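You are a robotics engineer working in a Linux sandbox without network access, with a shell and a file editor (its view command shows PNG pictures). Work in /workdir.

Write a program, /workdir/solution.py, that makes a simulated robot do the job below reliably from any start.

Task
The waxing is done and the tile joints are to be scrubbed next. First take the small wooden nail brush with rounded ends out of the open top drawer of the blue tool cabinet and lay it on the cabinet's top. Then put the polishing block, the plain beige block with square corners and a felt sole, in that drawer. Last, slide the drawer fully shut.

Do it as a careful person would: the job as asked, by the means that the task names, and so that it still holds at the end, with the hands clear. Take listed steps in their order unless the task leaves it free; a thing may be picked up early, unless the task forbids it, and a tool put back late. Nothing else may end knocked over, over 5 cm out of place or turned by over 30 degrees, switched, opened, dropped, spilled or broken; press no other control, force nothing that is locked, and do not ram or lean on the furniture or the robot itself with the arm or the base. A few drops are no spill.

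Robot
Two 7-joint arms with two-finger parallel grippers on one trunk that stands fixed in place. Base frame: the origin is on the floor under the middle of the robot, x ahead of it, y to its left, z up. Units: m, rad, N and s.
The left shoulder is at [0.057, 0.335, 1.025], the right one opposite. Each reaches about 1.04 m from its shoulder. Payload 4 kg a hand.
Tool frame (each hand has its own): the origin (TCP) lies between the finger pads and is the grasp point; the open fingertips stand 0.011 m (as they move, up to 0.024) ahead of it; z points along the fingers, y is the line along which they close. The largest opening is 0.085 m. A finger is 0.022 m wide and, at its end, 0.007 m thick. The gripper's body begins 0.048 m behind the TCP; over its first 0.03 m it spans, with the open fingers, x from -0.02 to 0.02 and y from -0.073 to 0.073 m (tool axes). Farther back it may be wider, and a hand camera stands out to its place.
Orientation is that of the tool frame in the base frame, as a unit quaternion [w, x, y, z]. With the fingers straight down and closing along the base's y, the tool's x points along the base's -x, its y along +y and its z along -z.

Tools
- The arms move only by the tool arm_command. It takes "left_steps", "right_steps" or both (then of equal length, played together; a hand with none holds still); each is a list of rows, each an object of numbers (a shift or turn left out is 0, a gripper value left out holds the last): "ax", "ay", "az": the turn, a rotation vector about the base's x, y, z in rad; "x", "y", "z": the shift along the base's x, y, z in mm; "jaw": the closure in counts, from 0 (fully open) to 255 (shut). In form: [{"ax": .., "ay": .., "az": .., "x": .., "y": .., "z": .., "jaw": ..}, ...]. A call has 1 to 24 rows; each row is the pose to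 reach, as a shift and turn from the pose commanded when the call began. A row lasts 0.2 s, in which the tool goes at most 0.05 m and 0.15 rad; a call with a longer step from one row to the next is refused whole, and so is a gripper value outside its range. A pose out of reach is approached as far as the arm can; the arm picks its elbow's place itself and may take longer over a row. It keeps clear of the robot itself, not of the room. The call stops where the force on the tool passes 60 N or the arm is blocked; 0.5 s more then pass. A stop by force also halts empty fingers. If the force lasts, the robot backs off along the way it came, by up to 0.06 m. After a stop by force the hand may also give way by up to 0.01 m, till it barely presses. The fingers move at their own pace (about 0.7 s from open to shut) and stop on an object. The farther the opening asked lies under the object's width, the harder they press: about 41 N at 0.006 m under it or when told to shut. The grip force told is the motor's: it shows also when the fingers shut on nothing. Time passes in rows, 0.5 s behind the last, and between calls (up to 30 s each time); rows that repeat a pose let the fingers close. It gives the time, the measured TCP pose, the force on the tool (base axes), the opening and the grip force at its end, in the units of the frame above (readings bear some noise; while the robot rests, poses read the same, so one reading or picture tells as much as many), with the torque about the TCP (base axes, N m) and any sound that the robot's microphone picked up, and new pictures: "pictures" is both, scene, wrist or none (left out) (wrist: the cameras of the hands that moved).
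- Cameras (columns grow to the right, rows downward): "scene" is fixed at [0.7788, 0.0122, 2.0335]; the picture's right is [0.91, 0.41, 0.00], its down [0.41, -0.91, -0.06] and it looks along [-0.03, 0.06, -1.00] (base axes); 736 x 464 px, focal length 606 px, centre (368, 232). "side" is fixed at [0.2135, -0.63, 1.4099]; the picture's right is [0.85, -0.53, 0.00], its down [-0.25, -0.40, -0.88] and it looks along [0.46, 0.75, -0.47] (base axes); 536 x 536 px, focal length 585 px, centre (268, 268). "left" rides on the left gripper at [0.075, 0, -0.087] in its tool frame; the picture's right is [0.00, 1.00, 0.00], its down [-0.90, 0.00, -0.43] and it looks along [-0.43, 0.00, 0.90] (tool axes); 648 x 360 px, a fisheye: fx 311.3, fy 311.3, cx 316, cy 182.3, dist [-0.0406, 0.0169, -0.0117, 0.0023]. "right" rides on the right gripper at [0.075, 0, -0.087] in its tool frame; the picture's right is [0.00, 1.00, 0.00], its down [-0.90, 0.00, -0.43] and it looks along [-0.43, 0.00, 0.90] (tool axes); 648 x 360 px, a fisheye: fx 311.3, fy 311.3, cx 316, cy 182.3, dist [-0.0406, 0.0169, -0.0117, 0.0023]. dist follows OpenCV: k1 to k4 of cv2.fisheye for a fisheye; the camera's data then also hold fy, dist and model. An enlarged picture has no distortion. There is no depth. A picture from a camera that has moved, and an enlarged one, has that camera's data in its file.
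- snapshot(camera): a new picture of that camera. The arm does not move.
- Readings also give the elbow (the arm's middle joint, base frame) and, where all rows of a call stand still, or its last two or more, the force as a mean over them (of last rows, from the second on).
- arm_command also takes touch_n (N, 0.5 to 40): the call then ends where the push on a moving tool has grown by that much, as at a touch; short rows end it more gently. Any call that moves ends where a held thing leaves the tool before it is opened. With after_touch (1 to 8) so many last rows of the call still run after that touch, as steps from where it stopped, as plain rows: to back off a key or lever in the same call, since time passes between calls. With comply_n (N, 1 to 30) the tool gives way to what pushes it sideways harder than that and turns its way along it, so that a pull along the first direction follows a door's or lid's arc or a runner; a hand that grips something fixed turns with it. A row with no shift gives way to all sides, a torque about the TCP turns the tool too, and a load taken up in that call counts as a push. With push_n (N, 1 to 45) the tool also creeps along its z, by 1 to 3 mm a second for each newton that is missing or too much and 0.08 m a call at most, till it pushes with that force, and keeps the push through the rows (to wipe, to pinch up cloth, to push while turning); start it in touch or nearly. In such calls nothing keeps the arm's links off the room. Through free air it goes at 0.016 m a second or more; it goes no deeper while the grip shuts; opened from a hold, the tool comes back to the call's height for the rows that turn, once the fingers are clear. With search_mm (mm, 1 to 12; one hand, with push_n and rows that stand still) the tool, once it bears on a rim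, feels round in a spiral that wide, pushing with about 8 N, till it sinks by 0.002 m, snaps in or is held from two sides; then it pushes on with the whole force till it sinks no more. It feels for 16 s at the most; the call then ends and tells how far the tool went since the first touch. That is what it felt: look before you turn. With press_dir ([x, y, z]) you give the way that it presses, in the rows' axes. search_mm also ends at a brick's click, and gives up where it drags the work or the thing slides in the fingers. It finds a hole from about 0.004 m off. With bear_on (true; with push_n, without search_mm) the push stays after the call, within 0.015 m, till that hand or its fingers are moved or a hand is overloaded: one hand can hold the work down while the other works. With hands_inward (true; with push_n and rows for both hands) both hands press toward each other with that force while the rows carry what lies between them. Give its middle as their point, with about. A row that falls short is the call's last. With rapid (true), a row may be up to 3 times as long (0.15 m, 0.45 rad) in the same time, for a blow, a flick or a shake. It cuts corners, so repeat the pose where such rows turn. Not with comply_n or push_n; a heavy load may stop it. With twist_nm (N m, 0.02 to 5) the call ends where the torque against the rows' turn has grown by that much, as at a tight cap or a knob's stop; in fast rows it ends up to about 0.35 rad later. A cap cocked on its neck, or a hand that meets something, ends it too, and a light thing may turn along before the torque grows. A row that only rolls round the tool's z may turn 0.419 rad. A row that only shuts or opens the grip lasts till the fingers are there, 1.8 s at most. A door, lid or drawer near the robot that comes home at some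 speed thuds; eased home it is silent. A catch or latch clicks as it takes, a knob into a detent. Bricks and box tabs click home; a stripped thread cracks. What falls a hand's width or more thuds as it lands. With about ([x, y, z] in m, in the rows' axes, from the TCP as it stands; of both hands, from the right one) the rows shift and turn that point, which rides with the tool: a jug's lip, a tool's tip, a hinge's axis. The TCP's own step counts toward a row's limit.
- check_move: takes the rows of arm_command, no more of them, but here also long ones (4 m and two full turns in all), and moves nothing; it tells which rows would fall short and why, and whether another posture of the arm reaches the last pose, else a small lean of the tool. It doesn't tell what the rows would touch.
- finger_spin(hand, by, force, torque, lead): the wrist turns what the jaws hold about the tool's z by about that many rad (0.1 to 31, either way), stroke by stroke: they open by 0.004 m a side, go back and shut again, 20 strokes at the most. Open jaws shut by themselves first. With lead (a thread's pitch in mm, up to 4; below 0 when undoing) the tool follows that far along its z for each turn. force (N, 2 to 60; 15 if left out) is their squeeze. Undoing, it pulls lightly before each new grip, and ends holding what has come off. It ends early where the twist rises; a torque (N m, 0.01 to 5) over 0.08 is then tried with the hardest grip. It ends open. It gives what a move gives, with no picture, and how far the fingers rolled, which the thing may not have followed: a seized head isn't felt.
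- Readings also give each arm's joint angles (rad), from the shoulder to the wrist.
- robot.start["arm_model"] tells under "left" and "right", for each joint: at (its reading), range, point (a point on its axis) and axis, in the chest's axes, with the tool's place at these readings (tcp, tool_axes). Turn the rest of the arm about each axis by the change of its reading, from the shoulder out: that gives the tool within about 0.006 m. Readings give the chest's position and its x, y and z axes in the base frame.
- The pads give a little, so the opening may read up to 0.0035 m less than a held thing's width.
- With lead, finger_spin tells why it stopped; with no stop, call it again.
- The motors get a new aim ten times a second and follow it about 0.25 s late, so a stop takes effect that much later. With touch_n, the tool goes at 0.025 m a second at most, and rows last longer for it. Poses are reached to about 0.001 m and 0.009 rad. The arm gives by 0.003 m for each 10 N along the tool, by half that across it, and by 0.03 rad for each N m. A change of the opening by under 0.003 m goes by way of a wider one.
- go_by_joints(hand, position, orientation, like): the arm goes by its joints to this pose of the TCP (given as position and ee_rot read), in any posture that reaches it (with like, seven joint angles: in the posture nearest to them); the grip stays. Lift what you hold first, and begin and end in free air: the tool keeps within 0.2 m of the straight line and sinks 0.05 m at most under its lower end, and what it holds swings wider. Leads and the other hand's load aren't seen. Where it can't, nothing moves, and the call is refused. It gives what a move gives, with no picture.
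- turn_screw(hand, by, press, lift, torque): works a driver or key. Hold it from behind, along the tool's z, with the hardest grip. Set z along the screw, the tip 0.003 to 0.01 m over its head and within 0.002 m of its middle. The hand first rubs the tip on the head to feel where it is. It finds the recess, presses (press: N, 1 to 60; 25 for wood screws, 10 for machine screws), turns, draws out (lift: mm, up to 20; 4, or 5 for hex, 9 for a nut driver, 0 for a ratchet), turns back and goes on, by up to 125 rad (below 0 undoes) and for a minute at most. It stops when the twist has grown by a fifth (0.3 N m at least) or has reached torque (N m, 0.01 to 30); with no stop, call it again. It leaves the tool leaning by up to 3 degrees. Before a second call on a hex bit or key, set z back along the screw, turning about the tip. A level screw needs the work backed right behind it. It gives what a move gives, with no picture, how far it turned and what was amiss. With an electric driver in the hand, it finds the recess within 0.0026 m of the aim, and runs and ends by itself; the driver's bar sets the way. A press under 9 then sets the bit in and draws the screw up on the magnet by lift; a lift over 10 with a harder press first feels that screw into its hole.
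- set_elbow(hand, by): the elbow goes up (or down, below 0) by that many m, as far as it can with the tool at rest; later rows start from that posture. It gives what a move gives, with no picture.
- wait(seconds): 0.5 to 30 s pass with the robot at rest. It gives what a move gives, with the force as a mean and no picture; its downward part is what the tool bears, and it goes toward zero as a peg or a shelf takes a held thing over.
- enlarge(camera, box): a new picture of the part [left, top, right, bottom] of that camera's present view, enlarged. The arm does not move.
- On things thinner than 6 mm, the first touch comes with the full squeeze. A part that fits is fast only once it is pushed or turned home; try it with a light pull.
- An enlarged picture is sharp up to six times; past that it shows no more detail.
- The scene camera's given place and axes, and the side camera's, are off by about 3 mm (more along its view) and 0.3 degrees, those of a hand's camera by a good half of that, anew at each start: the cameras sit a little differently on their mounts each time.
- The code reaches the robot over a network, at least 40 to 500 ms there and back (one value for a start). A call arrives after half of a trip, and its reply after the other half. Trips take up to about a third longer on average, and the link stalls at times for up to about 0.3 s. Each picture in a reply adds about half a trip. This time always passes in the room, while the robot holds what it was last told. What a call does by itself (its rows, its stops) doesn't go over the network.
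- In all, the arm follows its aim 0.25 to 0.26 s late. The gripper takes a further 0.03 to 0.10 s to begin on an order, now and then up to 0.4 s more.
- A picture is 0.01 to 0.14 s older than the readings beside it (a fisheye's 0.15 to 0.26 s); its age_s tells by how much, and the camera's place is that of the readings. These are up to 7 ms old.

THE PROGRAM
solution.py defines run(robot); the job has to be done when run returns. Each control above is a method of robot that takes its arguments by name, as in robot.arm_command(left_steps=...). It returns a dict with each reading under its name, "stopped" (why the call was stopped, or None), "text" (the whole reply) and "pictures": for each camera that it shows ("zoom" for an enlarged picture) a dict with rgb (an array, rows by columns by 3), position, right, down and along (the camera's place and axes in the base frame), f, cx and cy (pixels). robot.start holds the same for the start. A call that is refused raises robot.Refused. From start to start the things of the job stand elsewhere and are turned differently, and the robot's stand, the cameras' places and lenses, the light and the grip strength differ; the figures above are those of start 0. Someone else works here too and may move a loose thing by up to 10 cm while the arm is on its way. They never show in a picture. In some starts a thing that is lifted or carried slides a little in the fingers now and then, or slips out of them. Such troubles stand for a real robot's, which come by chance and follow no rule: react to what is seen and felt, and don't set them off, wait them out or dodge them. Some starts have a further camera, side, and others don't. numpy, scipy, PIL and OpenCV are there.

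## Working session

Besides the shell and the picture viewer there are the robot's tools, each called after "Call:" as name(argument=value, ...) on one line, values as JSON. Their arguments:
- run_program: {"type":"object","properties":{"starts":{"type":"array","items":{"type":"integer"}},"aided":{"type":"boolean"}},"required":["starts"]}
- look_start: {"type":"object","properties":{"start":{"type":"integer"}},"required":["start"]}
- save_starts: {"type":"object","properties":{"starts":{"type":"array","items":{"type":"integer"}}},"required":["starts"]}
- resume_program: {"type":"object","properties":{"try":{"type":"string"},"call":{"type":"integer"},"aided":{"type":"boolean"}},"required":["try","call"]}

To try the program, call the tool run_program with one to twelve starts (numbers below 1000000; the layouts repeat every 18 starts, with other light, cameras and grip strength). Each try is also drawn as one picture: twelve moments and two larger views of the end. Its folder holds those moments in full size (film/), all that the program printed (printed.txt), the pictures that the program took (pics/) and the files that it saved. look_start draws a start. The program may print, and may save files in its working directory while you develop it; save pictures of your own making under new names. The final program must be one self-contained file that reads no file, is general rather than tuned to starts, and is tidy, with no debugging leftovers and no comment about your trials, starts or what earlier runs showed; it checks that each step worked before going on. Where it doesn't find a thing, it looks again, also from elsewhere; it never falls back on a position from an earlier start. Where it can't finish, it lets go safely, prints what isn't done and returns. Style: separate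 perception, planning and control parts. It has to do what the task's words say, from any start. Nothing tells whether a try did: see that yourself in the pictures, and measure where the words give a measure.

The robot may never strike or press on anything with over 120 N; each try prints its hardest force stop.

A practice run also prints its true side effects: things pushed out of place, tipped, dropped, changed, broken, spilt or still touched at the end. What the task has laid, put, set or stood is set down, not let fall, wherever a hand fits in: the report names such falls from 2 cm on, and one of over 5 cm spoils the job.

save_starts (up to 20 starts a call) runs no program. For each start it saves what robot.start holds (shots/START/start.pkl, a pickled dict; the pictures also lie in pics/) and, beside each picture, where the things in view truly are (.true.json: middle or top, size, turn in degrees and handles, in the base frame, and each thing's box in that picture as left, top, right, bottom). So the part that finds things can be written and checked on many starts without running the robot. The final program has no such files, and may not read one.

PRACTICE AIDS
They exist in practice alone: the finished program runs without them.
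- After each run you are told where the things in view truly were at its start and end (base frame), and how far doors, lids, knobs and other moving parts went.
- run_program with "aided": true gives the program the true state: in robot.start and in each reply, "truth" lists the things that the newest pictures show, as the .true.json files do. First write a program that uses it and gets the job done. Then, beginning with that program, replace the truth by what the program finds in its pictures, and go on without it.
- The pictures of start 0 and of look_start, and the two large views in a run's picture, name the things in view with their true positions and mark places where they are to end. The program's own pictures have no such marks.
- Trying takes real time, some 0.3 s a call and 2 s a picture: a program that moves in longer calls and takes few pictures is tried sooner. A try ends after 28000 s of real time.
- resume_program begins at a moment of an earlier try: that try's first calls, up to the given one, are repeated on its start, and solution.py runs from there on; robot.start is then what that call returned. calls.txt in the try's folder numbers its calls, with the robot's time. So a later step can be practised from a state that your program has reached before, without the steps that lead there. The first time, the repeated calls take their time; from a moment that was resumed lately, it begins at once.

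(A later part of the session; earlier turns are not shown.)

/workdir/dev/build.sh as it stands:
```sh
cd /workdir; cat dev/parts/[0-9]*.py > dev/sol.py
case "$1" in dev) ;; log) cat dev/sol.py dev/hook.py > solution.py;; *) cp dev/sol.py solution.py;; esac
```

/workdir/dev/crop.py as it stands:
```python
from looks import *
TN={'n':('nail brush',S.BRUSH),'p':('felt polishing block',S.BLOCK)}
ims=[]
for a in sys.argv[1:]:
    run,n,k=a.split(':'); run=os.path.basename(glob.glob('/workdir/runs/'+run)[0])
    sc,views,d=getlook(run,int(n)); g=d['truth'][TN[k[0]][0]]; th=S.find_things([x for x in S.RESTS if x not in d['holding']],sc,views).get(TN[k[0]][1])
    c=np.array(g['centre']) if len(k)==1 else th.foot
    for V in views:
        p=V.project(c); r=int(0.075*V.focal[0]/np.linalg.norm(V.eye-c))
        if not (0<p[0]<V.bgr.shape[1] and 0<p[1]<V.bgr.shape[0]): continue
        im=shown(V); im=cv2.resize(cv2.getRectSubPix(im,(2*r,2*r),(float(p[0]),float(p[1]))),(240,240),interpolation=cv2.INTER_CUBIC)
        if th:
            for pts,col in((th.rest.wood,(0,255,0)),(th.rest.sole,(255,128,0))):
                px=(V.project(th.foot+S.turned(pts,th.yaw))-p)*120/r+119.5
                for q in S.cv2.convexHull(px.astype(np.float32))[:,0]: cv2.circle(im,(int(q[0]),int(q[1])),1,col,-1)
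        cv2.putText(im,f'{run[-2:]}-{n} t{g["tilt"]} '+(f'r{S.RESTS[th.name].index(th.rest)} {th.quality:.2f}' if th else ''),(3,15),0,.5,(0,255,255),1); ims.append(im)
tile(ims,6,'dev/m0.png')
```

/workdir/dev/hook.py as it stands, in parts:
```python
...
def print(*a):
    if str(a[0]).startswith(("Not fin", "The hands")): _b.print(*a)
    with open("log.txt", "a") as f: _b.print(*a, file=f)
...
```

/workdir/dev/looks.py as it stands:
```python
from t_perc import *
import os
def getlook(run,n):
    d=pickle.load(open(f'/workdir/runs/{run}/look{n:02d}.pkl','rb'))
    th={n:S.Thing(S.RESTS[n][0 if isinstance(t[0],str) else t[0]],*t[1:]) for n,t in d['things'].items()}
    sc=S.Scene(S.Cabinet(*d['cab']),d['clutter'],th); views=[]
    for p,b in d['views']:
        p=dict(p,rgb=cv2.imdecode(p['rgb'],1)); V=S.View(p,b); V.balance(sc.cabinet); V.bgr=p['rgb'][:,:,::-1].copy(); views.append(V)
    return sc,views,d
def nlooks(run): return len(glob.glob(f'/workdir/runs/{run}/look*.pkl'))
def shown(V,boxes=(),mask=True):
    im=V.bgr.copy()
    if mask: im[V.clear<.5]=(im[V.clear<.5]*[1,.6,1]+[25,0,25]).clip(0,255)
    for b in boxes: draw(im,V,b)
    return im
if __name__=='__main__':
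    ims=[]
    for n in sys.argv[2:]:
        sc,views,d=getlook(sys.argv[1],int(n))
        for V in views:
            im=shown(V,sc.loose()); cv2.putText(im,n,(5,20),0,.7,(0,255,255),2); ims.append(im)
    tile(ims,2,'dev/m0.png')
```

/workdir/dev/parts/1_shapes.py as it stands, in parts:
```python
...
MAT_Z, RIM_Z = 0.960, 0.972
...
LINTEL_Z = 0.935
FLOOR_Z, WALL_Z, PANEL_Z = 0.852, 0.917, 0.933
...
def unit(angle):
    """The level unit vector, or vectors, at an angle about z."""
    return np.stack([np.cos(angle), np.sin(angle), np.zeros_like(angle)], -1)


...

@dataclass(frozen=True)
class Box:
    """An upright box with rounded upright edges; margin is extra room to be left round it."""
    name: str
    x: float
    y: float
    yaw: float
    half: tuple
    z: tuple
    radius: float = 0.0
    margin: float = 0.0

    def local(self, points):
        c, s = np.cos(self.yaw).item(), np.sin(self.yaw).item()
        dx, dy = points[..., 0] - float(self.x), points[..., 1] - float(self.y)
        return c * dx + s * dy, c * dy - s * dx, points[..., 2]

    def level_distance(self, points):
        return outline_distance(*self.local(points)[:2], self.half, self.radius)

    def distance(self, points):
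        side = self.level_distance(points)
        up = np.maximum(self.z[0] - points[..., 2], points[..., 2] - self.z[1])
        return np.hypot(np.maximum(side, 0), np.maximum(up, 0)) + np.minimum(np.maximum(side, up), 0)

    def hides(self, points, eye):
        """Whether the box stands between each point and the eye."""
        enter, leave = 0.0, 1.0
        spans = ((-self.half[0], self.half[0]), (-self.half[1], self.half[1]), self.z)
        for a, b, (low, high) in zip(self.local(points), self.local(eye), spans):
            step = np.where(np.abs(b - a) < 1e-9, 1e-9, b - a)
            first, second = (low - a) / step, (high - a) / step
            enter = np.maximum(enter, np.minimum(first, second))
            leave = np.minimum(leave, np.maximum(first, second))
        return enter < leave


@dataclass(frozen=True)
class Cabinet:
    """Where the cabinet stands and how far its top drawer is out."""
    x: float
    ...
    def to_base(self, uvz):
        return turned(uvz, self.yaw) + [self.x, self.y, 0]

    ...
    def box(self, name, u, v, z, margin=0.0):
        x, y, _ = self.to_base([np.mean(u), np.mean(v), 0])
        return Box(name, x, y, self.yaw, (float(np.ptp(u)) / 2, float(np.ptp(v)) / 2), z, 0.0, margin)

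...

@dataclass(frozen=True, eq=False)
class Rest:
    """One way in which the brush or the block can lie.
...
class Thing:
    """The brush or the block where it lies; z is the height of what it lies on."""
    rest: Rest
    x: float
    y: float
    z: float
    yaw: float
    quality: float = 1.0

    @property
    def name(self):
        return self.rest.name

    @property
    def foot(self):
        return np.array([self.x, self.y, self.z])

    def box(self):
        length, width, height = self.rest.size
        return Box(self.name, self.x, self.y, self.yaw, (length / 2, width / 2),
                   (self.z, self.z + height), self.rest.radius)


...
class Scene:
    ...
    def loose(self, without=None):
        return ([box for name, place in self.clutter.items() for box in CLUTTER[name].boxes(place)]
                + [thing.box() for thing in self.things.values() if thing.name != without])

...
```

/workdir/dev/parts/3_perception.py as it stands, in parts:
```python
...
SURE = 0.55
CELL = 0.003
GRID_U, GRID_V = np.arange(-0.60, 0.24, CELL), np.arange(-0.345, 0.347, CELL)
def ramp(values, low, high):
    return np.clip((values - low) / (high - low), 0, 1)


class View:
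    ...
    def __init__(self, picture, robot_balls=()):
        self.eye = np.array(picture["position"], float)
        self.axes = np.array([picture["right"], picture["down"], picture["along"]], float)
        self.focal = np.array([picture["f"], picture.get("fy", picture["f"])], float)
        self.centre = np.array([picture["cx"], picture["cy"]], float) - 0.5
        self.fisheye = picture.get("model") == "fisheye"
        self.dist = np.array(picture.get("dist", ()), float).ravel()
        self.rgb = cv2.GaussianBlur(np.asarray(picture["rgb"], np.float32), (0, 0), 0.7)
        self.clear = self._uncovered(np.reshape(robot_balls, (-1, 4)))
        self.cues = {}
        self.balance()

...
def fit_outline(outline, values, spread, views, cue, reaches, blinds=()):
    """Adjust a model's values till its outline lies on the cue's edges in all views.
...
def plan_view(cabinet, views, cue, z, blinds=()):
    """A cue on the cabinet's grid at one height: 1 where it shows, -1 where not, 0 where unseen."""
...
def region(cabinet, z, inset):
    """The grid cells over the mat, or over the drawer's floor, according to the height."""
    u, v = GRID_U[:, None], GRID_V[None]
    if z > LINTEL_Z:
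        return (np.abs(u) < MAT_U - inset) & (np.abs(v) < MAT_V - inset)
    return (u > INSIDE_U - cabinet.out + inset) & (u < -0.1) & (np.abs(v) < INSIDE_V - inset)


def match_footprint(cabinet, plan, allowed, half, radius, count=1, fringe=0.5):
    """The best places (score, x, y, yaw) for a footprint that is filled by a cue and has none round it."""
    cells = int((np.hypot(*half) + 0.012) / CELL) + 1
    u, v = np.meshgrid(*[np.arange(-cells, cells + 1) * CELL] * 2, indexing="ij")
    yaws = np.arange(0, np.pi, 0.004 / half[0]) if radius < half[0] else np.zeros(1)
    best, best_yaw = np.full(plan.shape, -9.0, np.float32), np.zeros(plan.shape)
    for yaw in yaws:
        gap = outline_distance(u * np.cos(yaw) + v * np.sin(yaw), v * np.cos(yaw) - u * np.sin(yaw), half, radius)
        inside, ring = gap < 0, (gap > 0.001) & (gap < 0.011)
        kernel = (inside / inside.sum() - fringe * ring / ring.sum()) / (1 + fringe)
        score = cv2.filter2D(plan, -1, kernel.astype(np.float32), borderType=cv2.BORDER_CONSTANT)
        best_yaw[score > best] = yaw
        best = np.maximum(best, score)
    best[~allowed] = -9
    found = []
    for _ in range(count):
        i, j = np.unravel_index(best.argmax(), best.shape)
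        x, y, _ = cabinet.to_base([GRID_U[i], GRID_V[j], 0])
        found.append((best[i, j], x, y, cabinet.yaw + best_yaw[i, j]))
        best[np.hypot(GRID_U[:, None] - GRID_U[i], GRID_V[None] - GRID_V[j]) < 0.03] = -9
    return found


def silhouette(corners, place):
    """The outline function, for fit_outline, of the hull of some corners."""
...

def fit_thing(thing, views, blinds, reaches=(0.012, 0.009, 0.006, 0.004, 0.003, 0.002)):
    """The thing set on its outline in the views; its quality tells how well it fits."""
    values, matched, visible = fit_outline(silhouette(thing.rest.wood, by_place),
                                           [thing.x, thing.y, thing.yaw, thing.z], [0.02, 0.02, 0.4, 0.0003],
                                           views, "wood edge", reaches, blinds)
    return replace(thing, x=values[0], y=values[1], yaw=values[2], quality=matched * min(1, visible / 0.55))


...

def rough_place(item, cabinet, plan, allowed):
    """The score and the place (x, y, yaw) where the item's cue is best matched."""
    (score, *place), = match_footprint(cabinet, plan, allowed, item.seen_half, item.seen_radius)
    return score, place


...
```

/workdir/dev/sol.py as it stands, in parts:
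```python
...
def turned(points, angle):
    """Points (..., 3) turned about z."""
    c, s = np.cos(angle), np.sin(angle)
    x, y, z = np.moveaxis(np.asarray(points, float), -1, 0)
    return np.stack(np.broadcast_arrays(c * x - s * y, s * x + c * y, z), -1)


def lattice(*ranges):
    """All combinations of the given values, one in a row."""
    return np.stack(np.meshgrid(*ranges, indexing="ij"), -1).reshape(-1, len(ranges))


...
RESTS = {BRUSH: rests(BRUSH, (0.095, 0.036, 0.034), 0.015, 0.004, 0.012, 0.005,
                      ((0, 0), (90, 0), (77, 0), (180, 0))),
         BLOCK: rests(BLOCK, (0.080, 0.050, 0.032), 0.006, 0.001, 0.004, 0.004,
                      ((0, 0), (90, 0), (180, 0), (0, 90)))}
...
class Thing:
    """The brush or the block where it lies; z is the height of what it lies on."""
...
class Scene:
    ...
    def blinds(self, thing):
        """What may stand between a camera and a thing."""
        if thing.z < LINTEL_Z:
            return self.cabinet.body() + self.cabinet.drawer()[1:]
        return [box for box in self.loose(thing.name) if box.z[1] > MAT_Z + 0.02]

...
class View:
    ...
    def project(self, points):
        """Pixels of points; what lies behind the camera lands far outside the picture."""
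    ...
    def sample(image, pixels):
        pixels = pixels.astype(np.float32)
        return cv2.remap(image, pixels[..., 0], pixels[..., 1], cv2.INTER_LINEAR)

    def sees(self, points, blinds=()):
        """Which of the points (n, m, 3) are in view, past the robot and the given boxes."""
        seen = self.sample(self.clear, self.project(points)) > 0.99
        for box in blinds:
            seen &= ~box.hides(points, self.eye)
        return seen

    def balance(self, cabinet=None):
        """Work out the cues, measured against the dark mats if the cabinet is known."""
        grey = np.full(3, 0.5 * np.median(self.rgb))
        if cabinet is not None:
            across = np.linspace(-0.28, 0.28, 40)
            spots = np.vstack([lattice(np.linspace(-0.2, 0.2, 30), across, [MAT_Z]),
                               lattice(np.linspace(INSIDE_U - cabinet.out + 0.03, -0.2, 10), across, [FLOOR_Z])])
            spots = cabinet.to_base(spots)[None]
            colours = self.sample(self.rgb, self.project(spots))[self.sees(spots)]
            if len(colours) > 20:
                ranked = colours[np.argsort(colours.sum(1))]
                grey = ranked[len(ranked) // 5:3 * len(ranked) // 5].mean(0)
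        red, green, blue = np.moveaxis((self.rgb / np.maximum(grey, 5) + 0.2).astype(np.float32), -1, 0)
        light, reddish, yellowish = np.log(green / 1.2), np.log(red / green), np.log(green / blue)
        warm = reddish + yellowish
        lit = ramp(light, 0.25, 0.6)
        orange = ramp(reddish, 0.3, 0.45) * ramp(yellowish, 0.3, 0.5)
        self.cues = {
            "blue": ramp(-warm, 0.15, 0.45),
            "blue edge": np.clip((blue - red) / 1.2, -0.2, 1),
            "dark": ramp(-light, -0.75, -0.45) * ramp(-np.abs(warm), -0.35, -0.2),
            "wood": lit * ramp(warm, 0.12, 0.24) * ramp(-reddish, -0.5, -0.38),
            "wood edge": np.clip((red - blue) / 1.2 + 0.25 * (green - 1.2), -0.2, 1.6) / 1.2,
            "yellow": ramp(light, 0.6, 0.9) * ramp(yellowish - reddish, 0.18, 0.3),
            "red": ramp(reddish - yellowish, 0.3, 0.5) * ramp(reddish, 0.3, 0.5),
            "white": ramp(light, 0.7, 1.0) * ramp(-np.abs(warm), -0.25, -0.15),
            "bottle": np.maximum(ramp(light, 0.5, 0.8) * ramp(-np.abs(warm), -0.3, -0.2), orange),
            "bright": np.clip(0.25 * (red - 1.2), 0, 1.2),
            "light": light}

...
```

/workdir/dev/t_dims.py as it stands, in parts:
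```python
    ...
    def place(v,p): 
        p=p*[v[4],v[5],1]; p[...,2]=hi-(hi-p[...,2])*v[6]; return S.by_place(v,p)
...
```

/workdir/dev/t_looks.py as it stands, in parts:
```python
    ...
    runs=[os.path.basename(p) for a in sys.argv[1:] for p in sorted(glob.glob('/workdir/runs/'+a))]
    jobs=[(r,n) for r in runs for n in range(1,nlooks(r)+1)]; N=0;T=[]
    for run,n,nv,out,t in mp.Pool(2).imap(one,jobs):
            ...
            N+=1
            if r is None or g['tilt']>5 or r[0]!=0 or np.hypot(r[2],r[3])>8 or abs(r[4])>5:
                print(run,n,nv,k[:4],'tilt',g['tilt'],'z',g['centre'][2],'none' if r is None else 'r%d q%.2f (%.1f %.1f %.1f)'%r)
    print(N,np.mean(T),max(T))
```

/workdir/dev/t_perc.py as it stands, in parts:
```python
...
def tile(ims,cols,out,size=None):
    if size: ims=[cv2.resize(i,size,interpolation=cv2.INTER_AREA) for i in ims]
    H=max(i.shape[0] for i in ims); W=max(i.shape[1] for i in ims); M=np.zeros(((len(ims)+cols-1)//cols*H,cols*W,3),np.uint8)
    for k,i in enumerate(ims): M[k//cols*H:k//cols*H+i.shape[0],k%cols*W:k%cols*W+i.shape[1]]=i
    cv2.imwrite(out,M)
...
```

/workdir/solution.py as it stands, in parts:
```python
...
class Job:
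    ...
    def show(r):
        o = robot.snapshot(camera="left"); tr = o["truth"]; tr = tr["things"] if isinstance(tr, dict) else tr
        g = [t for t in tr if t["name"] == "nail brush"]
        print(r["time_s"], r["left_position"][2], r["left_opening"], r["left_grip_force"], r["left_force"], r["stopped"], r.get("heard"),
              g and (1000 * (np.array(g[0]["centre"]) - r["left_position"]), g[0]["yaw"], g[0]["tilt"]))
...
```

View /workdir/dev/m0.png

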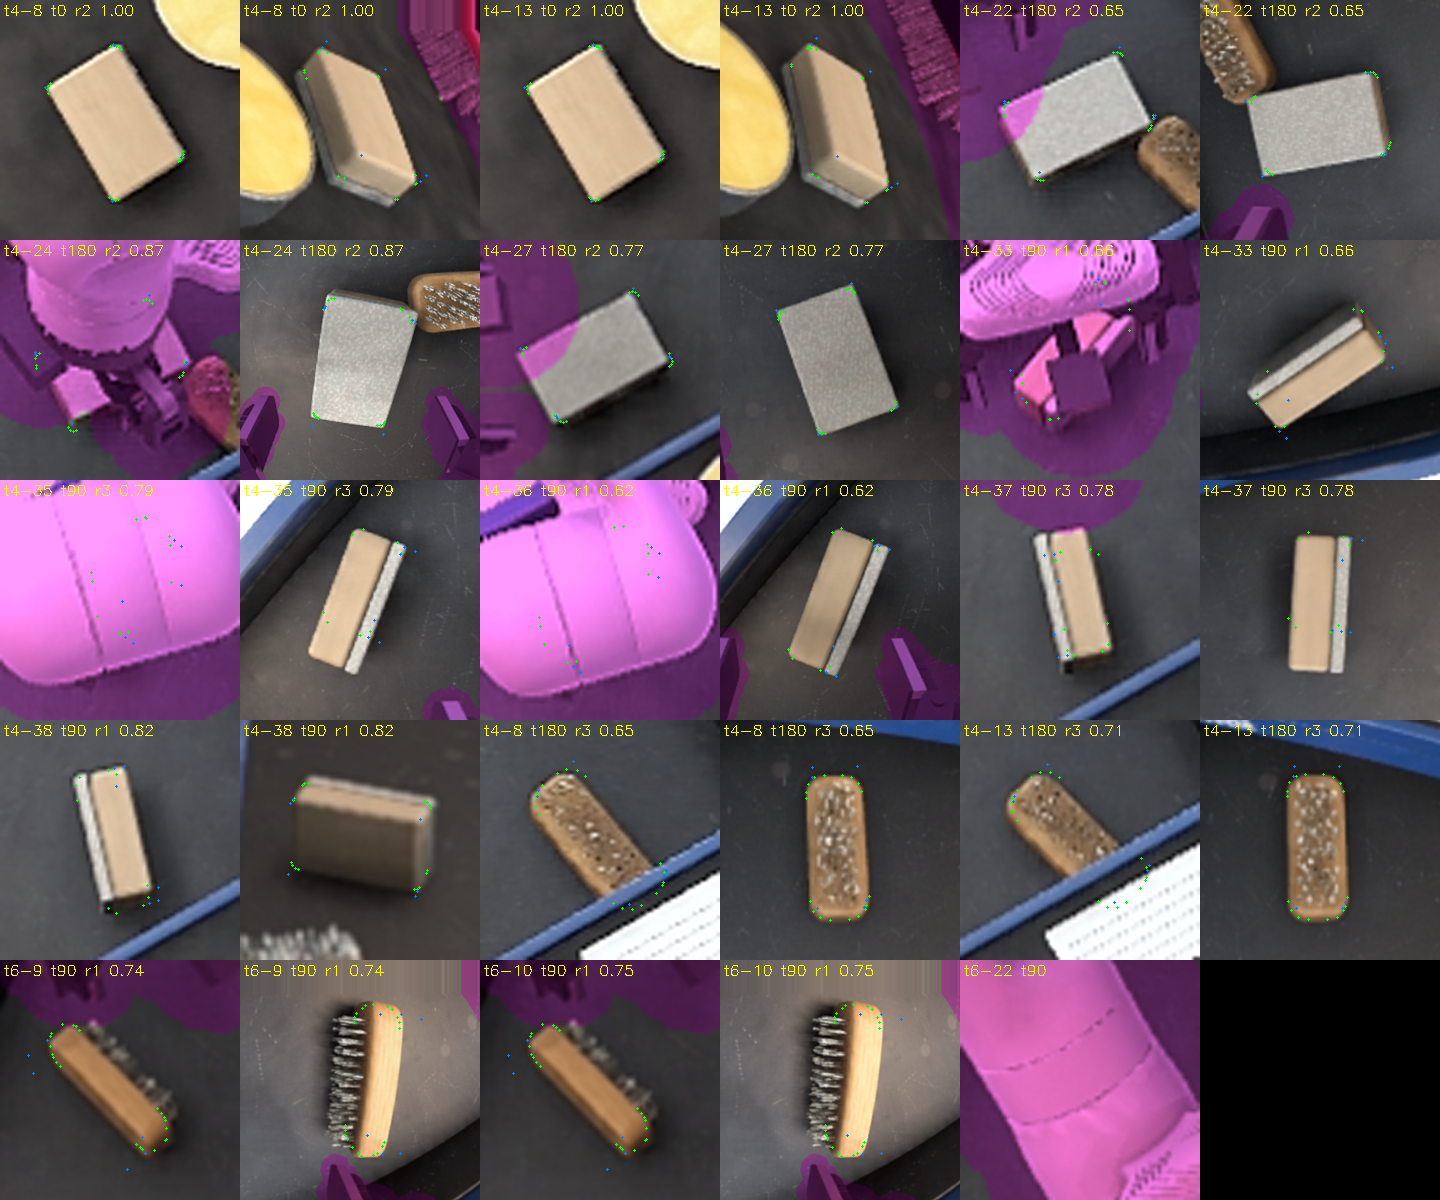

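```bash
cd /workdir; cat > dev/t_col.py <<'E'
from looks import *
np.set_printoptions(precision=2)
R={}
def feats(V,sc):
    red,green,blue=np.moveaxis(V.rgb/V.grey+.2,-1,0)
    light=np.log(green/1.2); warm=np.log(red/blue)
    rough=cv2.GaussianBlur(np.abs(light-cv2.GaussianBlur(light,(0,0),2)),(0,0),1.5)
    return [x.astype(np.float32) for x in (light,warm,rough)]
for run in ['010_start4','010_start6','009_start1','009_start2','009_start3','009_start5','009_start7','009_start8','009_start9']:
  for n in range(2,nlooks(run)+1):
    sc,views,d=getlook(run,n)
    for nm,tn in (('N','nail brush'),('P','felt polishing block')):
        g=d['truth'][tn]
        if g['tilt'] not in (0,180) or min(abs(g['foot_top_z'][0]-z) for z in (.852,.96))>.002: continue
        for V in views:
            L,W,H=g['size']; c=np.array(g['centre']); y=np.radians(g['yaw']); F=feats(V,sc); bl=sc.blinds(S.Thing(S.RESTS[S.BRUSH][0],0,0,g['foot_top_z'][0],0))
            def add(key,P,nrm=None):
                P=(c+S.turned(P,y))[None]
                if nrm is not None and (V.eye-c)@S.turned(nrm,y)/np.linalg.norm(V.eye-c)<.45: return
                ok=V.sees(P,bl)
                if ok.mean()>.6: R.setdefault(key+(' h' if V.fisheye else ' s'),[]).append([np.median(V.sample(f,V.project(P))[ok]) for f in F])
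            add(f'{nm}{g["tilt"]} top',S.lattice(np.linspace(-.3,.3,9)*L,np.linspace(-.25,.25,5)*W,[H/2]))
            add(f'ring{g["foot_top_z"][0]:.2f}',S.lattice(np.linspace(-.3,.3,9)*L,[-W*1.6,W*1.6],[-H/2]))
            for sg in(-1,1):
                up=1 if g['tilt']==0 else -1
                add(f'{nm} side wood',S.lattice(np.linspace(-.3,.3,9)*L,[sg*W/2],[up*.007]),np.array([0,sg,0.]))
                add(f'{nm} side sole',S.lattice(np.linspace(-.3,.3,9)*L,[sg*W*.47],[-up*.012]),np.array([0,sg,0.]))
for k in sorted(R):
    a=np.array(R[k]); print(f'{k:16s}{len(a):4d}',*[np.percentile(a[:,j],[3,50,97]) for j in range(3)])
E
sed -i 's/^        red, green, blue = np.moveaxis((self.rgb \/ np.maximum(grey, 5)/        self.grey = grey\n&/' dev/sol.py; python dev/t_col.py
```

```text
N side sole h     14 [-0.82 -0.6  -0.39] [-0.05  0.02  0.1 ] [0.01 0.02 0.11]
N side wood h     14 [0.17 0.38 0.8 ] [0.4  0.51 0.7 ] [0.01 0.1  0.13]
N0 top h          44 [0.83 1.   1.16] [0.48 0.56 0.64] [0.   0.01 0.01]
N0 top s          56 [0.78 0.97 1.05] [0.46 0.51 0.6 ] [0.01 0.02 0.07]
N180 top h        33 [0.31 0.45 0.77] [0.18 0.32 0.46] [0.03 0.09 0.16]
N180 top s        36 [0.32 0.45 0.63] [0.29 0.35 0.39] [0.07 0.08 0.11]
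P side sole h     11 [0.21 0.53 0.81] [-0.04  0.06  0.14] [0.04 0.05 0.11]
P side wood h     13 [0.59 0.79 0.95] [0.19 0.23 0.26] [0.02 0.04 0.06]
P0 top h          52 [0.85 1.11 1.21] [0.23 0.29 0.37] [0.   0.   0.04]
P0 top s         101 [0.89 1.04 1.14] [0.29 0.31 0.37] [0.   0.01 0.02]
P180 top h        20 [0.89 1.   1.17] [0.01 0.06 0.13] [0.01 0.01 0.02]
P180 top s        12 [0.91 1.09 1.14] [-0.02  0.02  0.03] [0.01 0.01 0.03]
ring0.85 h        59 [-0.37  0.02  0.39] [-0.09 -0.04  0.09] [0.01 0.01 0.01]
ring0.85 s        62 [-0.3   0.07  0.46] [-0.13 -0.1   0.04] [0.01 0.01 0.03]
ring0.96 h        46 [-0.18  0.    0.52] [-0.06  0.02  0.19] [0.   0.01 0.03]
ring0.96 s        88 [-0.24 -0.03  0.11] [-0.06  0.03  0.06] [0.01 0.01 0.04]
```

```bash
cd /workdir; python - <<'E'
p='dev/parts/1_shapes.py'; s=open(p).read()
a=s.index('@dataclass(frozen=True, eq=False)\nclass Rest:'); b=s.index('@dataclass(frozen=True)\nclass Thing:')
s=s[:a]+'''@dataclass(frozen=True)
class Build:
    """A rounded wooden body on a sole of bristles or felt, and the colour cues that these two show."""
    name: str
    size: tuple
    sole_height: float
    sole_inset: float
    radius: float
    bevel: float
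    cues: tuple

    def parts(self):
        """The corners of the body and of the sole when the thing stands upright."""
        half, low, high = np.array(self.size[:2]) / 2, self.sole_height, self.size[2]
        body = []
        for z, inset in ((low, self.bevel), (low + self.bevel, 0), (high - self.bevel, 0), (high, self.bevel)):
            for angle in np.radians([0, 30, 60, 90]):
                x, y = half - self.radius + (self.radius - inset) * unit(angle)[:2]
                body += [(a * x, b * y, z) for a in (-1, 1) for b in (-1, 1)]
        return np.array(body), lattice((-1, 1), (-1, 1), (0, 1)) * [*(half - self.sole_inset), low]


def skin(corners):
    """Points spread over the box round some corners, and for each its share of the area as a normal vector."""
    middle, half = (corners.max(0) + corners.min(0)) / 2, np.ptp(corners, axis=0) / 2
    shares = np.linspace(-0.75, 0.75, 4)
    faces = [np.roll(lattice((-1, 1), shares, shares), axis, 1) for axis in range(3)]
    return middle + np.vstack(faces) * half, np.trunc(np.vstack(faces)) * half.prod() / half / 4


class Rest:
    """One way in which the brush or the block can lie: turned from upright, with its footprint's middle as origin."""

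    def __init__(self, build, turn=Rotation.identity()):
        self.build, self.name, self.turn = build, build.name, turn
        self.up = turn.apply([0, 0, 1])
        self.upright = self.up[2] > 0.9
        self.size = tuple((np.abs(turn.as_matrix().round()) @ build.size).tolist())
        self.radius = build.radius if abs(self.up[2]) > 0.9 else build.bevel
        parts = build.parts()
        corners = turn.apply(np.vstack(parts))
        origin = [*(corners.min(0) + corners.max(0))[:2] / 2, corners[:, 2].min()]
        self.body, self.sole = (turn.apply(part) - origin for part in parts)
        self.skins = [(turn.apply(points[outer]) - origin, turn.apply(areas[outer]))
                      for (points, areas), side in zip(map(skin, parts), (1, -1))
                      for outer in [side * areas[:, 2] >= 0]]

    def rotated(self, axis, degrees):
        return Rest(self.build, Rotation.from_euler(axis, degrees, degrees=True) * self.turn)


def rests(build, *turns):
    return [Rest(build), *(Rest(build).rotated(*turn) for turn in turns)]


BRUSH, BLOCK = "nail brush", "polishing block"
RESTS = {BRUSH: rests(Build(BRUSH, (0.095, 0.036, 0.034), 0.015, 0.004, 0.012, 0.005, ("brown", "bristles")),
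                      ("x", 90), ("x", 77), ("x", 180)),
         BLOCK: rests(Build(BLOCK, (0.080, 0.050, 0.032), 0.008, 0.0, 0.003, 0.003, ("beige", "felt")),
                      ("x", 90), ("x", 180), ("y", 90))}


'''+s[b:]
s=s.replace('''    """The brush or the block where it lies; z is the height of what it lies on."""''','''    """The brush or the block where it lies; z is the height of what it lies on.

    quality tells from 0 to 1 how well it fits the pictures, extent how much of them it accounts for.
    """''')
s=s.replace("    quality: float = 1.0\n","    quality: float = 1.0\n    extent: float = 0.0\n")
open(p,'w').write(s)

p='dev/parts/3_perception.py'; s=open(p).read()
s=s.replace('''        self.cues = {
''','''        tinted = ramp(warm, 0.11, 0.21) * ramp(light, -0.3, 0.15)
        rough = cv2.GaussianBlur(np.abs(light - cv2.GaussianBlur(light, (0, 0), 2)), (0, 0), 1.5)
        self.cues = {
            "brown": tinted * ramp(warm, 0.18, 0.33),
            "beige": tinted * ramp(-warm, -0.6, -0.45),
            "felt": ramp(light, 0.3, 0.7) * ramp(-np.abs(warm), -0.21, -0.11),
            "bristles": ramp(rough, 0.02, 0.07),
            "pale edge": np.clip(0.8 * light + np.clip(warm, 0, 0.3), -0.1, 1.2),
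''')
a=s.index('def fit_thing('); b=s.index('def rough_place(')
s=s[:a]+'''def colour_match(thing, view, blinds):
    """The area of the thing that a view sees, and how much of that has the colour that it should have."""
    area = agreeing = 0.0
    sight = (view.eye - thing.foot) / np.linalg.norm(view.eye - thing.foot)
    for (points, normals), cue, lit in zip(thing.rest.skins, thing.rest.build.cues, (-1.0, 0.0)):
        points = (thing.foot + turned(points, thing.yaw))[None]
        weights = np.maximum(turned(normals, thing.yaw) @ sight, 0) * view.sees(points, blinds)[0]
        weights *= np.where(normals[:, 2] > 0.5 * np.linalg.norm(normals, axis=1), 1.0, 0.4)
        area += weights.sum()
        agreeing += weights @ view.sample(view.cues[cue], view.project(points))[0]
    return area, agreeing


def fit_thing(thing, views, blinds, reaches=(0.012, 0.009, 0.006, 0.004, 0.003)):
    """The thing set on its outline in the views.

    As cameras disagree a little, its edges and colours are then judged in each view by itself.
    """
    rest = thing.rest
    if rest.name == BLOCK and not rest.upright:
        outline, cue = silhouette(np.vstack([rest.body, rest.sole]), by_place), "pale edge"
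    else:
        outline, cue = silhouette(rest.body, by_place), "wood edge"

    def fitted(start, views, reaches):
        values, matched, visible = fit_outline(outline, [start.x, start.y, start.yaw, start.z],
                                               [0.02, 0.02, 0.4, 0.0003], views, cue, reaches, blinds)
        return replace(start, x=values[0], y=values[1], yaw=values[2]), matched, visible

    thing, marks = fitted(thing, views, reaches)[0], []
    for view in views:
        own, matched, visible = fitted(thing, [view], (0.004, 0.003, 0.002))
        if np.linalg.norm(own.foot - thing.foot) > 0.008:
            own, matched = thing, 0.0
        marks.append((visible, matched * visible, *colour_match(own, view, blinds)))
    visible, matched, area, agreeing = np.sum(marks, 0)
    quality = matched / (visible + 1e-9) * ramp(agreeing / (area + 1e-12), 0.3, 0.85) * min(1, visible / 0.55)
    return replace(thing, quality=quality, extent=max(0.0, 2 * agreeing - area))


def search_thing(rest, scene, views):
    """Fits of a thing that lies in the given way, anywhere in the drawer or on the top."""
    cabinet = scene.cabinet
    part, cue = (rest.sole, "felt") if rest.name == BLOCK and rest.up[2] < -0.9 else (rest.body, "wood")
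    low, high = part.min(0), part.max(0)
    for z in (FLOOR_Z, MAT_Z):
        blinds = scene.blinds(Thing(rest, 0, 0, z, 0))
        plan = plan_view(cabinet, views, cue, z + high[2], blinds if z < LINTEL_Z else ())
        allowed = region(cabinet, z, 0.006) & ~covered(scene, z)
        for score, x, y, yaw in match_footprint(cabinet, plan, allowed, (high - low)[:2] / 2, rest.radius, 3):
            for side in (yaw, yaw + np.pi)[:(score > 0.2) * (1 if abs(rest.up[2]) > 0.9 else 2)]:
                foot = [x, y, z] - turned((low + high) / 2 * [1, 1, 0], side)
                yield fit_thing(Thing(rest, *foot, side), views, blinds)


def covered(scene, z):
    """The grid cells at a height that lie under clutter which nothing can be lying on or under."""
    cells = scene.cabinet.to_base(lattice(GRID_U, GRID_V, [z]).reshape(len(GRID_U), -1, 3))
    boxes = [box for box in replace(scene, things={}).loose() if box.z[0] == z and box.z[1] > z + 0.02]
    return np.any([box.level_distance(cells) < 0.004 for box in boxes] + [np.zeros(cells.shape[:2], bool)], 0)


def find_things(names, scene, views):
    """The best fits, by name, of those of the named things that are in view. No two claim the same place.

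    A thing is looked for where it was, then upright anywhere, then lying in any other way.
    """
    found = {}
    fits = [(1.15, fit_thing(thing, views, scene.blinds(thing))) for thing in scene.things.values()
            if thing.name in names]
    for upright, enough in ((None, 0.8), (True, 0.85), (False, SURE)):
        fits += [(1.1 if upright else 1.0, fit) for name in names if name not in found
                 for rest in RESTS[name] if rest.upright == upright for fit in search_thing(rest, scene, views)]
        for _, fit in sorted(fits, key=lambda each: -each[0] * each[1].quality * each[1].extent):
            if (fit.quality > enough and fit.name not in found
                    and all(other.box().distance(fit.foot + [0, 0, 0.01]) > 0.006 for other in found.values())):
                found[fit.name] = fit
    return found


'''+s[b:]
s=s.replace("for (points, normals), cue, lit in zip(thing.rest.skins, thing.rest.build.cues, (-1.0, 0.0)):","for (points, normals), cue in zip(thing.rest.skins, thing.rest.build.cues):")
s=s.replace('''    cells = int((np.hypot(*half) + 0.012) / CELL) + 1''','''    cells = int((np.hypot(*half) + 0.012) / CELL) + 1''').replace("yaws = np.arange(0, np.pi, 0.004 / half[0]) if radius < half[0]","yaws = np.arange(0, np.pi, 0.004 / max(half)) if radius < max(half)")
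open(p,'w').write(s)

p='dev/t_looks.py'; s=open(p).read()
s=s.replace("""            if r is None or g['tilt']>5 or r[0]!=0 or np.hypot(r[2],r[3])>8 or abs(r[4])>5:
""","""            tr=0 if g['tilt']<5 else (3 if k==S.BRUSH else 2) if g['tilt']>170 else 3 if g['foot_top_z'][1]-g['foot_top_z'][0]>.07 else 1
            if r: ST.setdefault((k[:4],tr),[]).append((r[1],np.hypot(r[2],r[3]),abs(r[4])))
            if r is None or (r[0]!=tr and not(k==S.BRUSH and tr==1 and r[0]==2)) or np.hypot(r[2],r[3])>(8 if n>1 else 14) or abs(r[4])>4.5 or r[1]<.7:
""").replace("N=0;T=[]","N=0;T=[];ST={}").replace("    print(N,np.mean(T),max(T))","    print(N,np.mean(T),max(T)); np.set_printoptions(precision=2)\n    for k in sorted(ST): a=np.array(ST[k]); print(k,len(a),'q',np.percentile(a[:,0],[5,50]),'pos',np.percentile(a[:,1],[50,95]),'yaw',np.percentile(a[:,2],[50,95]))")
open(p,'w').write(s)
E
sed -i 's/th.rest.wood/th.rest.body/' dev/crop.py
sh dev/build.sh dev; export OMP_NUM_THREADS=1; python dev/t_looks.py '009_*' '010_*'
```

```text
009_start2 7 2 nail tilt 90 z 0.87 none
009_start2 8 2 nail tilt 90 z 0.87 none
009_start2 9 1 nail tilt 90 z 0.87 none
009_start2 10 1 nail tilt 90 z 0.87 none
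009_start5 1 1 poli tilt 0 z 0.976 r0 q0.71 (4.0 -8.2 5.6)
009_start5 4 2 poli tilt 0 z 0.976 r0 q0.68 (-1.6 -2.5 5.5)
009_start5 5 2 poli tilt 0 z 0.976 r0 q0.68 (-1.6 -2.4 5.6)
009_start5 6 2 poli tilt 0 z 0.976 r0 q0.67 (-1.7 -2.4 5.4)
009_start5 7 2 poli tilt 0 z 0.976 r0 q0.77 (-0.4 -0.3 5.6)
009_start5 8 2 poli tilt 0 z 0.976 r0 q0.76 (-0.3 -0.0 5.5)
010_start4 6 2 nail tilt 180 z 0.869 r0 q0.88 (-0.6 -4.3 -0.5)
010_start4 7 2 nail tilt 180 z 0.869 r0 q0.88 (-0.6 -4.4 -0.7)
010_start4 8 2 poli tilt 0 z 0.976 r0 q1.00 (-3.2 0.1 -10.3)
010_start4 9 2 poli tilt 0 z 0.976 r0 q1.00 (-3.4 -0.1 -11.0)
010_start4 10 2 poli tilt 0 z 0.976 r0 q1.00 (-3.7 -0.7 -12.6)
010_start4 11 2 nail tilt 180 z 0.869 none
010_start4 12 2 nail tilt 180 z 0.869 none
010_start4 13 2 poli tilt 0 z 0.976 none
010_start4 33 2 poli tilt 90 z 0.877 r1 q0.69 (-1.8 1.7 0.4)
010_start4 38 2 nail tilt 180 z 0.869 r3 q0.63 (-1.8 -2.0 0.1)
010_start6 13 2 nail tilt 180 z 0.869 r0 q0.97 (-0.9 -1.9 0.2)
010_start6 16 2 nail tilt 180 z 0.869 none
010_start6 17 2 nail tilt 180 z 0.869 r0 q0.90 (-0.2 -3.5 -4.5)
010_start6 18 2 nail tilt 180 z 0.869 r0 q0.89 (-0.3 -3.1 -4.6)
010_start6 19 2 nail tilt 180 z 0.869 none
010_start6 22 2 nail tilt 90 z 0.87 none
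010_start6 23 2 nail tilt 90 z 0.87 none
010_start6 24 2 poli tilt 180 z 0.868 r2 q0.77 (-8.1 5.8 -1.3)
010_start6 25 2 poli tilt 180 z 0.868 r2 q0.81 (-8.1 5.8 -1.1)
321 0.7844879244055066 3.6032097339630127
('nail', 0) 93 q [0.77 1.  ] pos [2.13 5.94] yaw [0.49 1.55]
('nail', 1) 21 q [0.78 0.95] pos [2.53 4.52] yaw [0.52 1.08]
('nail', 3) 36 q [0.88 0.98] pos [2.11 3.76] yaw [0.66 3.52]
('poli', 0) 132 q [0.78 1.  ] pos [1.74 5.46] yaw [0.43 5.46]
('poli', 1) 6 q [0.69 0.86] pos [2.44 3.88] yaw [0.42 0.89]
('poli', 2) 22 q [0.71 0.9 ] pos [2.13 9.7 ] yaw [0.27 1.27]
```

```bash
cd /workdir; cat > dev/t_dbg.py <<'E'
from looks import *
np.set_printoptions(precision=2)
TN={'n':('nail brush',S.BRUSH),'p':('felt polishing block',S.BLOCK)}
ims=[]
for a in sys.argv[1:]:
    run,n,k,ri=a.split(':'); sc,views,d=getlook(run,int(n)); g=d['truth'][TN[k][0]]; rest=S.RESTS[TN[k][1]][int(ri)]
    t0=S.Thing(rest,*g['centre'][:2],.852 if g['centre'][2]<.93 else .96,np.radians(g['yaw'])); bl=sc.blinds(t0)
    th=S.fit_thing(t0,views,bl); print(a,'joint',(th.foot-t0.foot)[:2]*1000,np.degrees(th.yaw-t0.yaw).round(1),round(th.quality,2),end=' | ')
    for V in views:
        o=S.fit_thing(t0,[V],bl); ar,ag=S.colour_match(o,V,bl); print((o.foot-t0.foot)[:2]*1000,np.degrees(o.yaw-t0.yaw).round(1),round(o.quality,2),f'col {ag/(ar+1e-9):.2f}',end=' | ')
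        c=np.array(g['centre']); p=V.project(c); r=int(0.075*V.focal[0]/np.linalg.norm(V.eye-c))
        im=cv2.resize(cv2.getRectSubPix(shown(V),(2*r,2*r),(float(p[0]),float(p[1]))),(300,300),interpolation=cv2.INTER_CUBIC)
        vals=np.array([th.x,th.y,th.yaw,th.z]); pairs,pl=S.silhouette(rest.body,S.by_place)(vals,V); P=pl(vals,pairs); ok=V.sees(P,bl).all(1)
        for q,v in zip((V.project(P[:,0])-p)*150/r+149.5,ok): cv2.circle(im,(int(q[0]),int(q[1])),1,(0,255,0) if v else (0,0,255),-1)
        ims.append(im)
    print()
tile(ims,4,'dev/m0.png')
E
python dev/t_dbg.py 009_start5:4:p:0 010_start4:8:p:0 010_start4:11:n:3 010_start6:16:n:3 010_start6:24:p:2 010_start4:13:p:0
```

```text
009_start5:4:p:0 joint [-1.58 -2.5 ] 5.4 0.68 | [-1.58 -2.5 ] 5.4 0.68 col 0.95 | [0. 0.] 0.0 0.0 col 0.00 | 
010_start4:8:p:0 joint [ 0.08 -2.57] 0.4 0.5 | [ 0.14 -2.84] 0.3 1.0 col 0.99 | [-6.56  5.58] -0.7 1.0 col 0.93 | 
010_start4:11:n:3 joint [-0.93  0.83] 0.1 0.48 | [ 0.35 -1.6 ] -1.8 0.1 col 0.99 | [-0.93  0.83] 0.1 0.29 col 0.46 | 
010_start6:16:n:3 joint [ 1.01 -0.4 ] 0.3 0.54 | [-0.81 -1.08] 0.4 0.83 col 0.99 | [-0.47  1.22] 0.3 0.03 col 0.32 | 
010_start6:24:p:2 joint [-8.13  5.77] -1.2 0.77 | [-8.32  3.52] 0.1 0.25 col 0.75 | [-8.97  6.33] -0.7 0.73 col 0.87 | 
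010_start4:13:p:0 joint [ 0.01 -2.56] 0.4 0.5 | [ 0.13 -2.84] 0.4 1.0 col 0.99 | [-5.03  4.7 ] -0.6 1.0 col 0.94 | 
```

View /workdir/dev/m0.png

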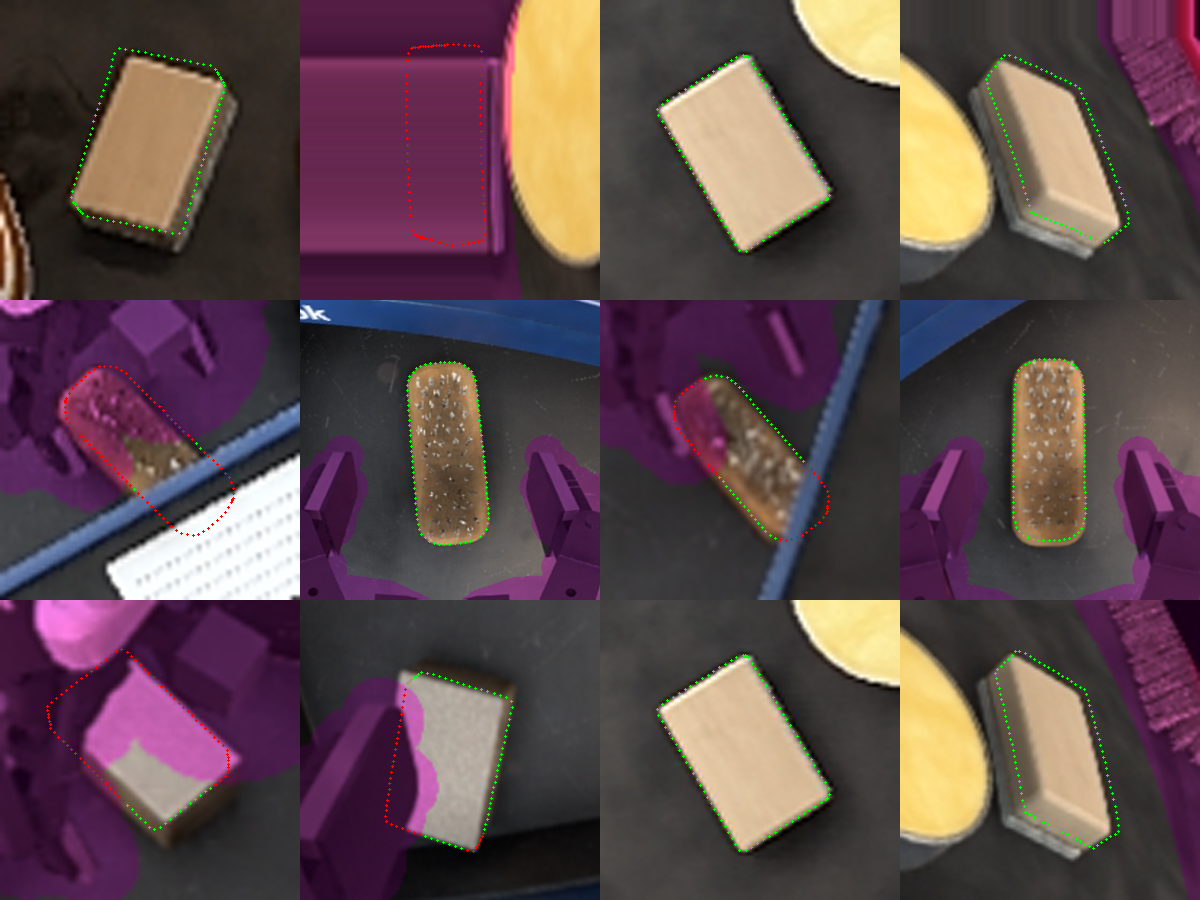

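```bash
cd /workdir; python - <<'E'
p='dev/parts/3_perception.py'; s=open(p).read()
s=s.replace('''            "brown": tinted * ramp(warm, 0.18, 0.33),
''','''            "brown": brown,
''').replace('''            "bristles": ramp(rough, 0.02, 0.07),
''','''            "bristles": np.maximum(ramp(rough, 0.02, 0.07), 0.8 * brown),
''').replace('''        rough = cv2''','''        brown = tinted * ramp(warm, 0.18, 0.33)
        rough = cv2''')
a=s.index('def fit_thing('); b=s.index('def search_thing(')
s=s[:a]+'''def fit_in_view(thing, view, blinds, reaches):
    """The thing set on its outline in one view, or on that of its top face, as its sides may be in shade.

    Also gives the share of the outline that is visible, which the quality doesn't allow for yet.
    """
    rest, fits = thing.rest, []
    pale = rest.name == BLOCK and not rest.upright
    corners = np.vstack([rest.body, rest.sole]) if pale else rest.body
    for hull in (corners, corners[corners[:, 2] > corners[:, 2].max() - 0.007]):
        values, matched, visible = fit_outline(silhouette(hull, by_place), [thing.x, thing.y, thing.yaw, thing.z],
                                               [0.02, 0.02, 0.4, 0.0003], [view],
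                                               "pale edge" if pale else "wood edge", reaches, blinds)
        fit = replace(thing, x=values[0], y=values[1], yaw=values[2])
        area, agreeing = colour_match(fit, view, blinds)
        share = agreeing / (area + 1e-12)
        fits.append((matched * (0.5 + share), replace(fit, quality=matched * ramp(share, 0.3, 0.85),
                                                      extent=max(0.0, 2 * agreeing - area)), visible))
        if matched * share > 0.88 or visible == 0:
            break
    return max(fits, key=lambda each: each[0])[1:]


def fit_thing(thing, views, blinds, reaches=(0.012, 0.009, 0.006, 0.004, 0.003, 0.002)):
    """The thing fitted in each view by itself, as cameras disagree a little, and then the mean of those fits."""
    corners = (thing.foot + turned(thing.rest.body, thing.yaw))[None]
    worths = []
    for view in views:
        sight = view.eye - thing.foot
        blur = 0.002 + 0.012 * (sight @ sight) / max(sight[2], 0.01) * (1 if view.fisheye else 0.15)
        worths.append((view.sees(corners, blinds).mean() ** 2 + 1e-6) / blur ** 2)
    fits, shares = [], []
    for k in np.argsort(worths)[::-1]:
        fit, visible = fit_in_view(fits[0] if fits else thing, views[k], blinds, reaches[1:] if fits else reaches)
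        if fits and (np.linalg.norm(fit.foot - fits[0].foot) > 0.016 or abs(fit.yaw - fits[0].yaw) > 0.2):
            fit = replace(fits[0], quality=0.0, extent=0.0)
        fits.append(fit)
        shares.append((visible ** 2 + 1e-6, worths[k] * (fit.quality ** 2 + 1e-6), visible))
    trust, weights, visible = np.transpose(shares)
    x, y, yaw = np.average([(fit.x, fit.y, fit.yaw) for fit in fits], 0, weights)
    quality = np.average([fit.quality for fit in fits], 0, trust) * min(1, visible.sum() / 0.55)
    return replace(thing, x=x, y=y, yaw=yaw, quality=quality, extent=sum(fit.extent for fit in fits))


'''+s[b:]
open(p,'w').write(s)
E
sh dev/build.sh dev; export OMP_NUM_THREADS=1; python dev/t_looks.py '009_*' '010_*'
```

```text
009_start2 7 2 nail tilt 90 z 0.87 none
009_start2 8 2 nail tilt 90 z 0.87 none
009_start2 9 1 nail tilt 90 z 0.87 none
009_start2 10 1 nail tilt 90 z 0.87 none
009_start6 13 2 poli tilt 0 z 0.976 r2 q0.76 (-80.2 296.4 -0.6)
010_start4 6 2 nail tilt 180 z 0.869 r0 q0.89 (0.0 -4.6 0.3)
010_start4 7 2 nail tilt 180 z 0.869 r0 q0.89 (-0.1 -4.5 0.2)
010_start4 8 2 nail tilt 180 z 0.869 r0 q1.00 (-3.4 -1.2 0.4)
010_start6 13 2 nail tilt 180 z 0.869 r0 q0.97 (0.1 -4.8 -0.5)
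010_start6 17 2 nail tilt 180 z 0.869 r0 q0.92 (0.5 -5.7 -1.6)
010_start6 22 2 nail tilt 90 z 0.87 none
010_start6 23 2 nail tilt 90 z 0.87 none
010_start6 24 2 poli tilt 180 z 0.868 r2 q0.73 (276.3 -109.2 28.5)
321 0.4734370084035964 2.4075074195861816
('nail', 0) 93 q [0.81 1.  ] pos [2.28 6.49] yaw [0.48 2.05]
('nail', 1) 21 q [0.93 0.97] pos [2.8  5.67] yaw [0.37 2.2 ]
('nail', 3) 40 q [0.82 1.  ] pos [1.93 4.58] yaw [0.25 0.62]
('poli', 0) 133 q [0.96 1.  ] pos [2.2  5.78] yaw [0.52 0.97]
('poli', 1) 6 q [0.88 0.99] pos [2.03 3.91] yaw [0.32 0.72]
('poli', 2) 22 q [0.9  0.99] pos [1.59 5.56] yaw [0.2  1.24]
```

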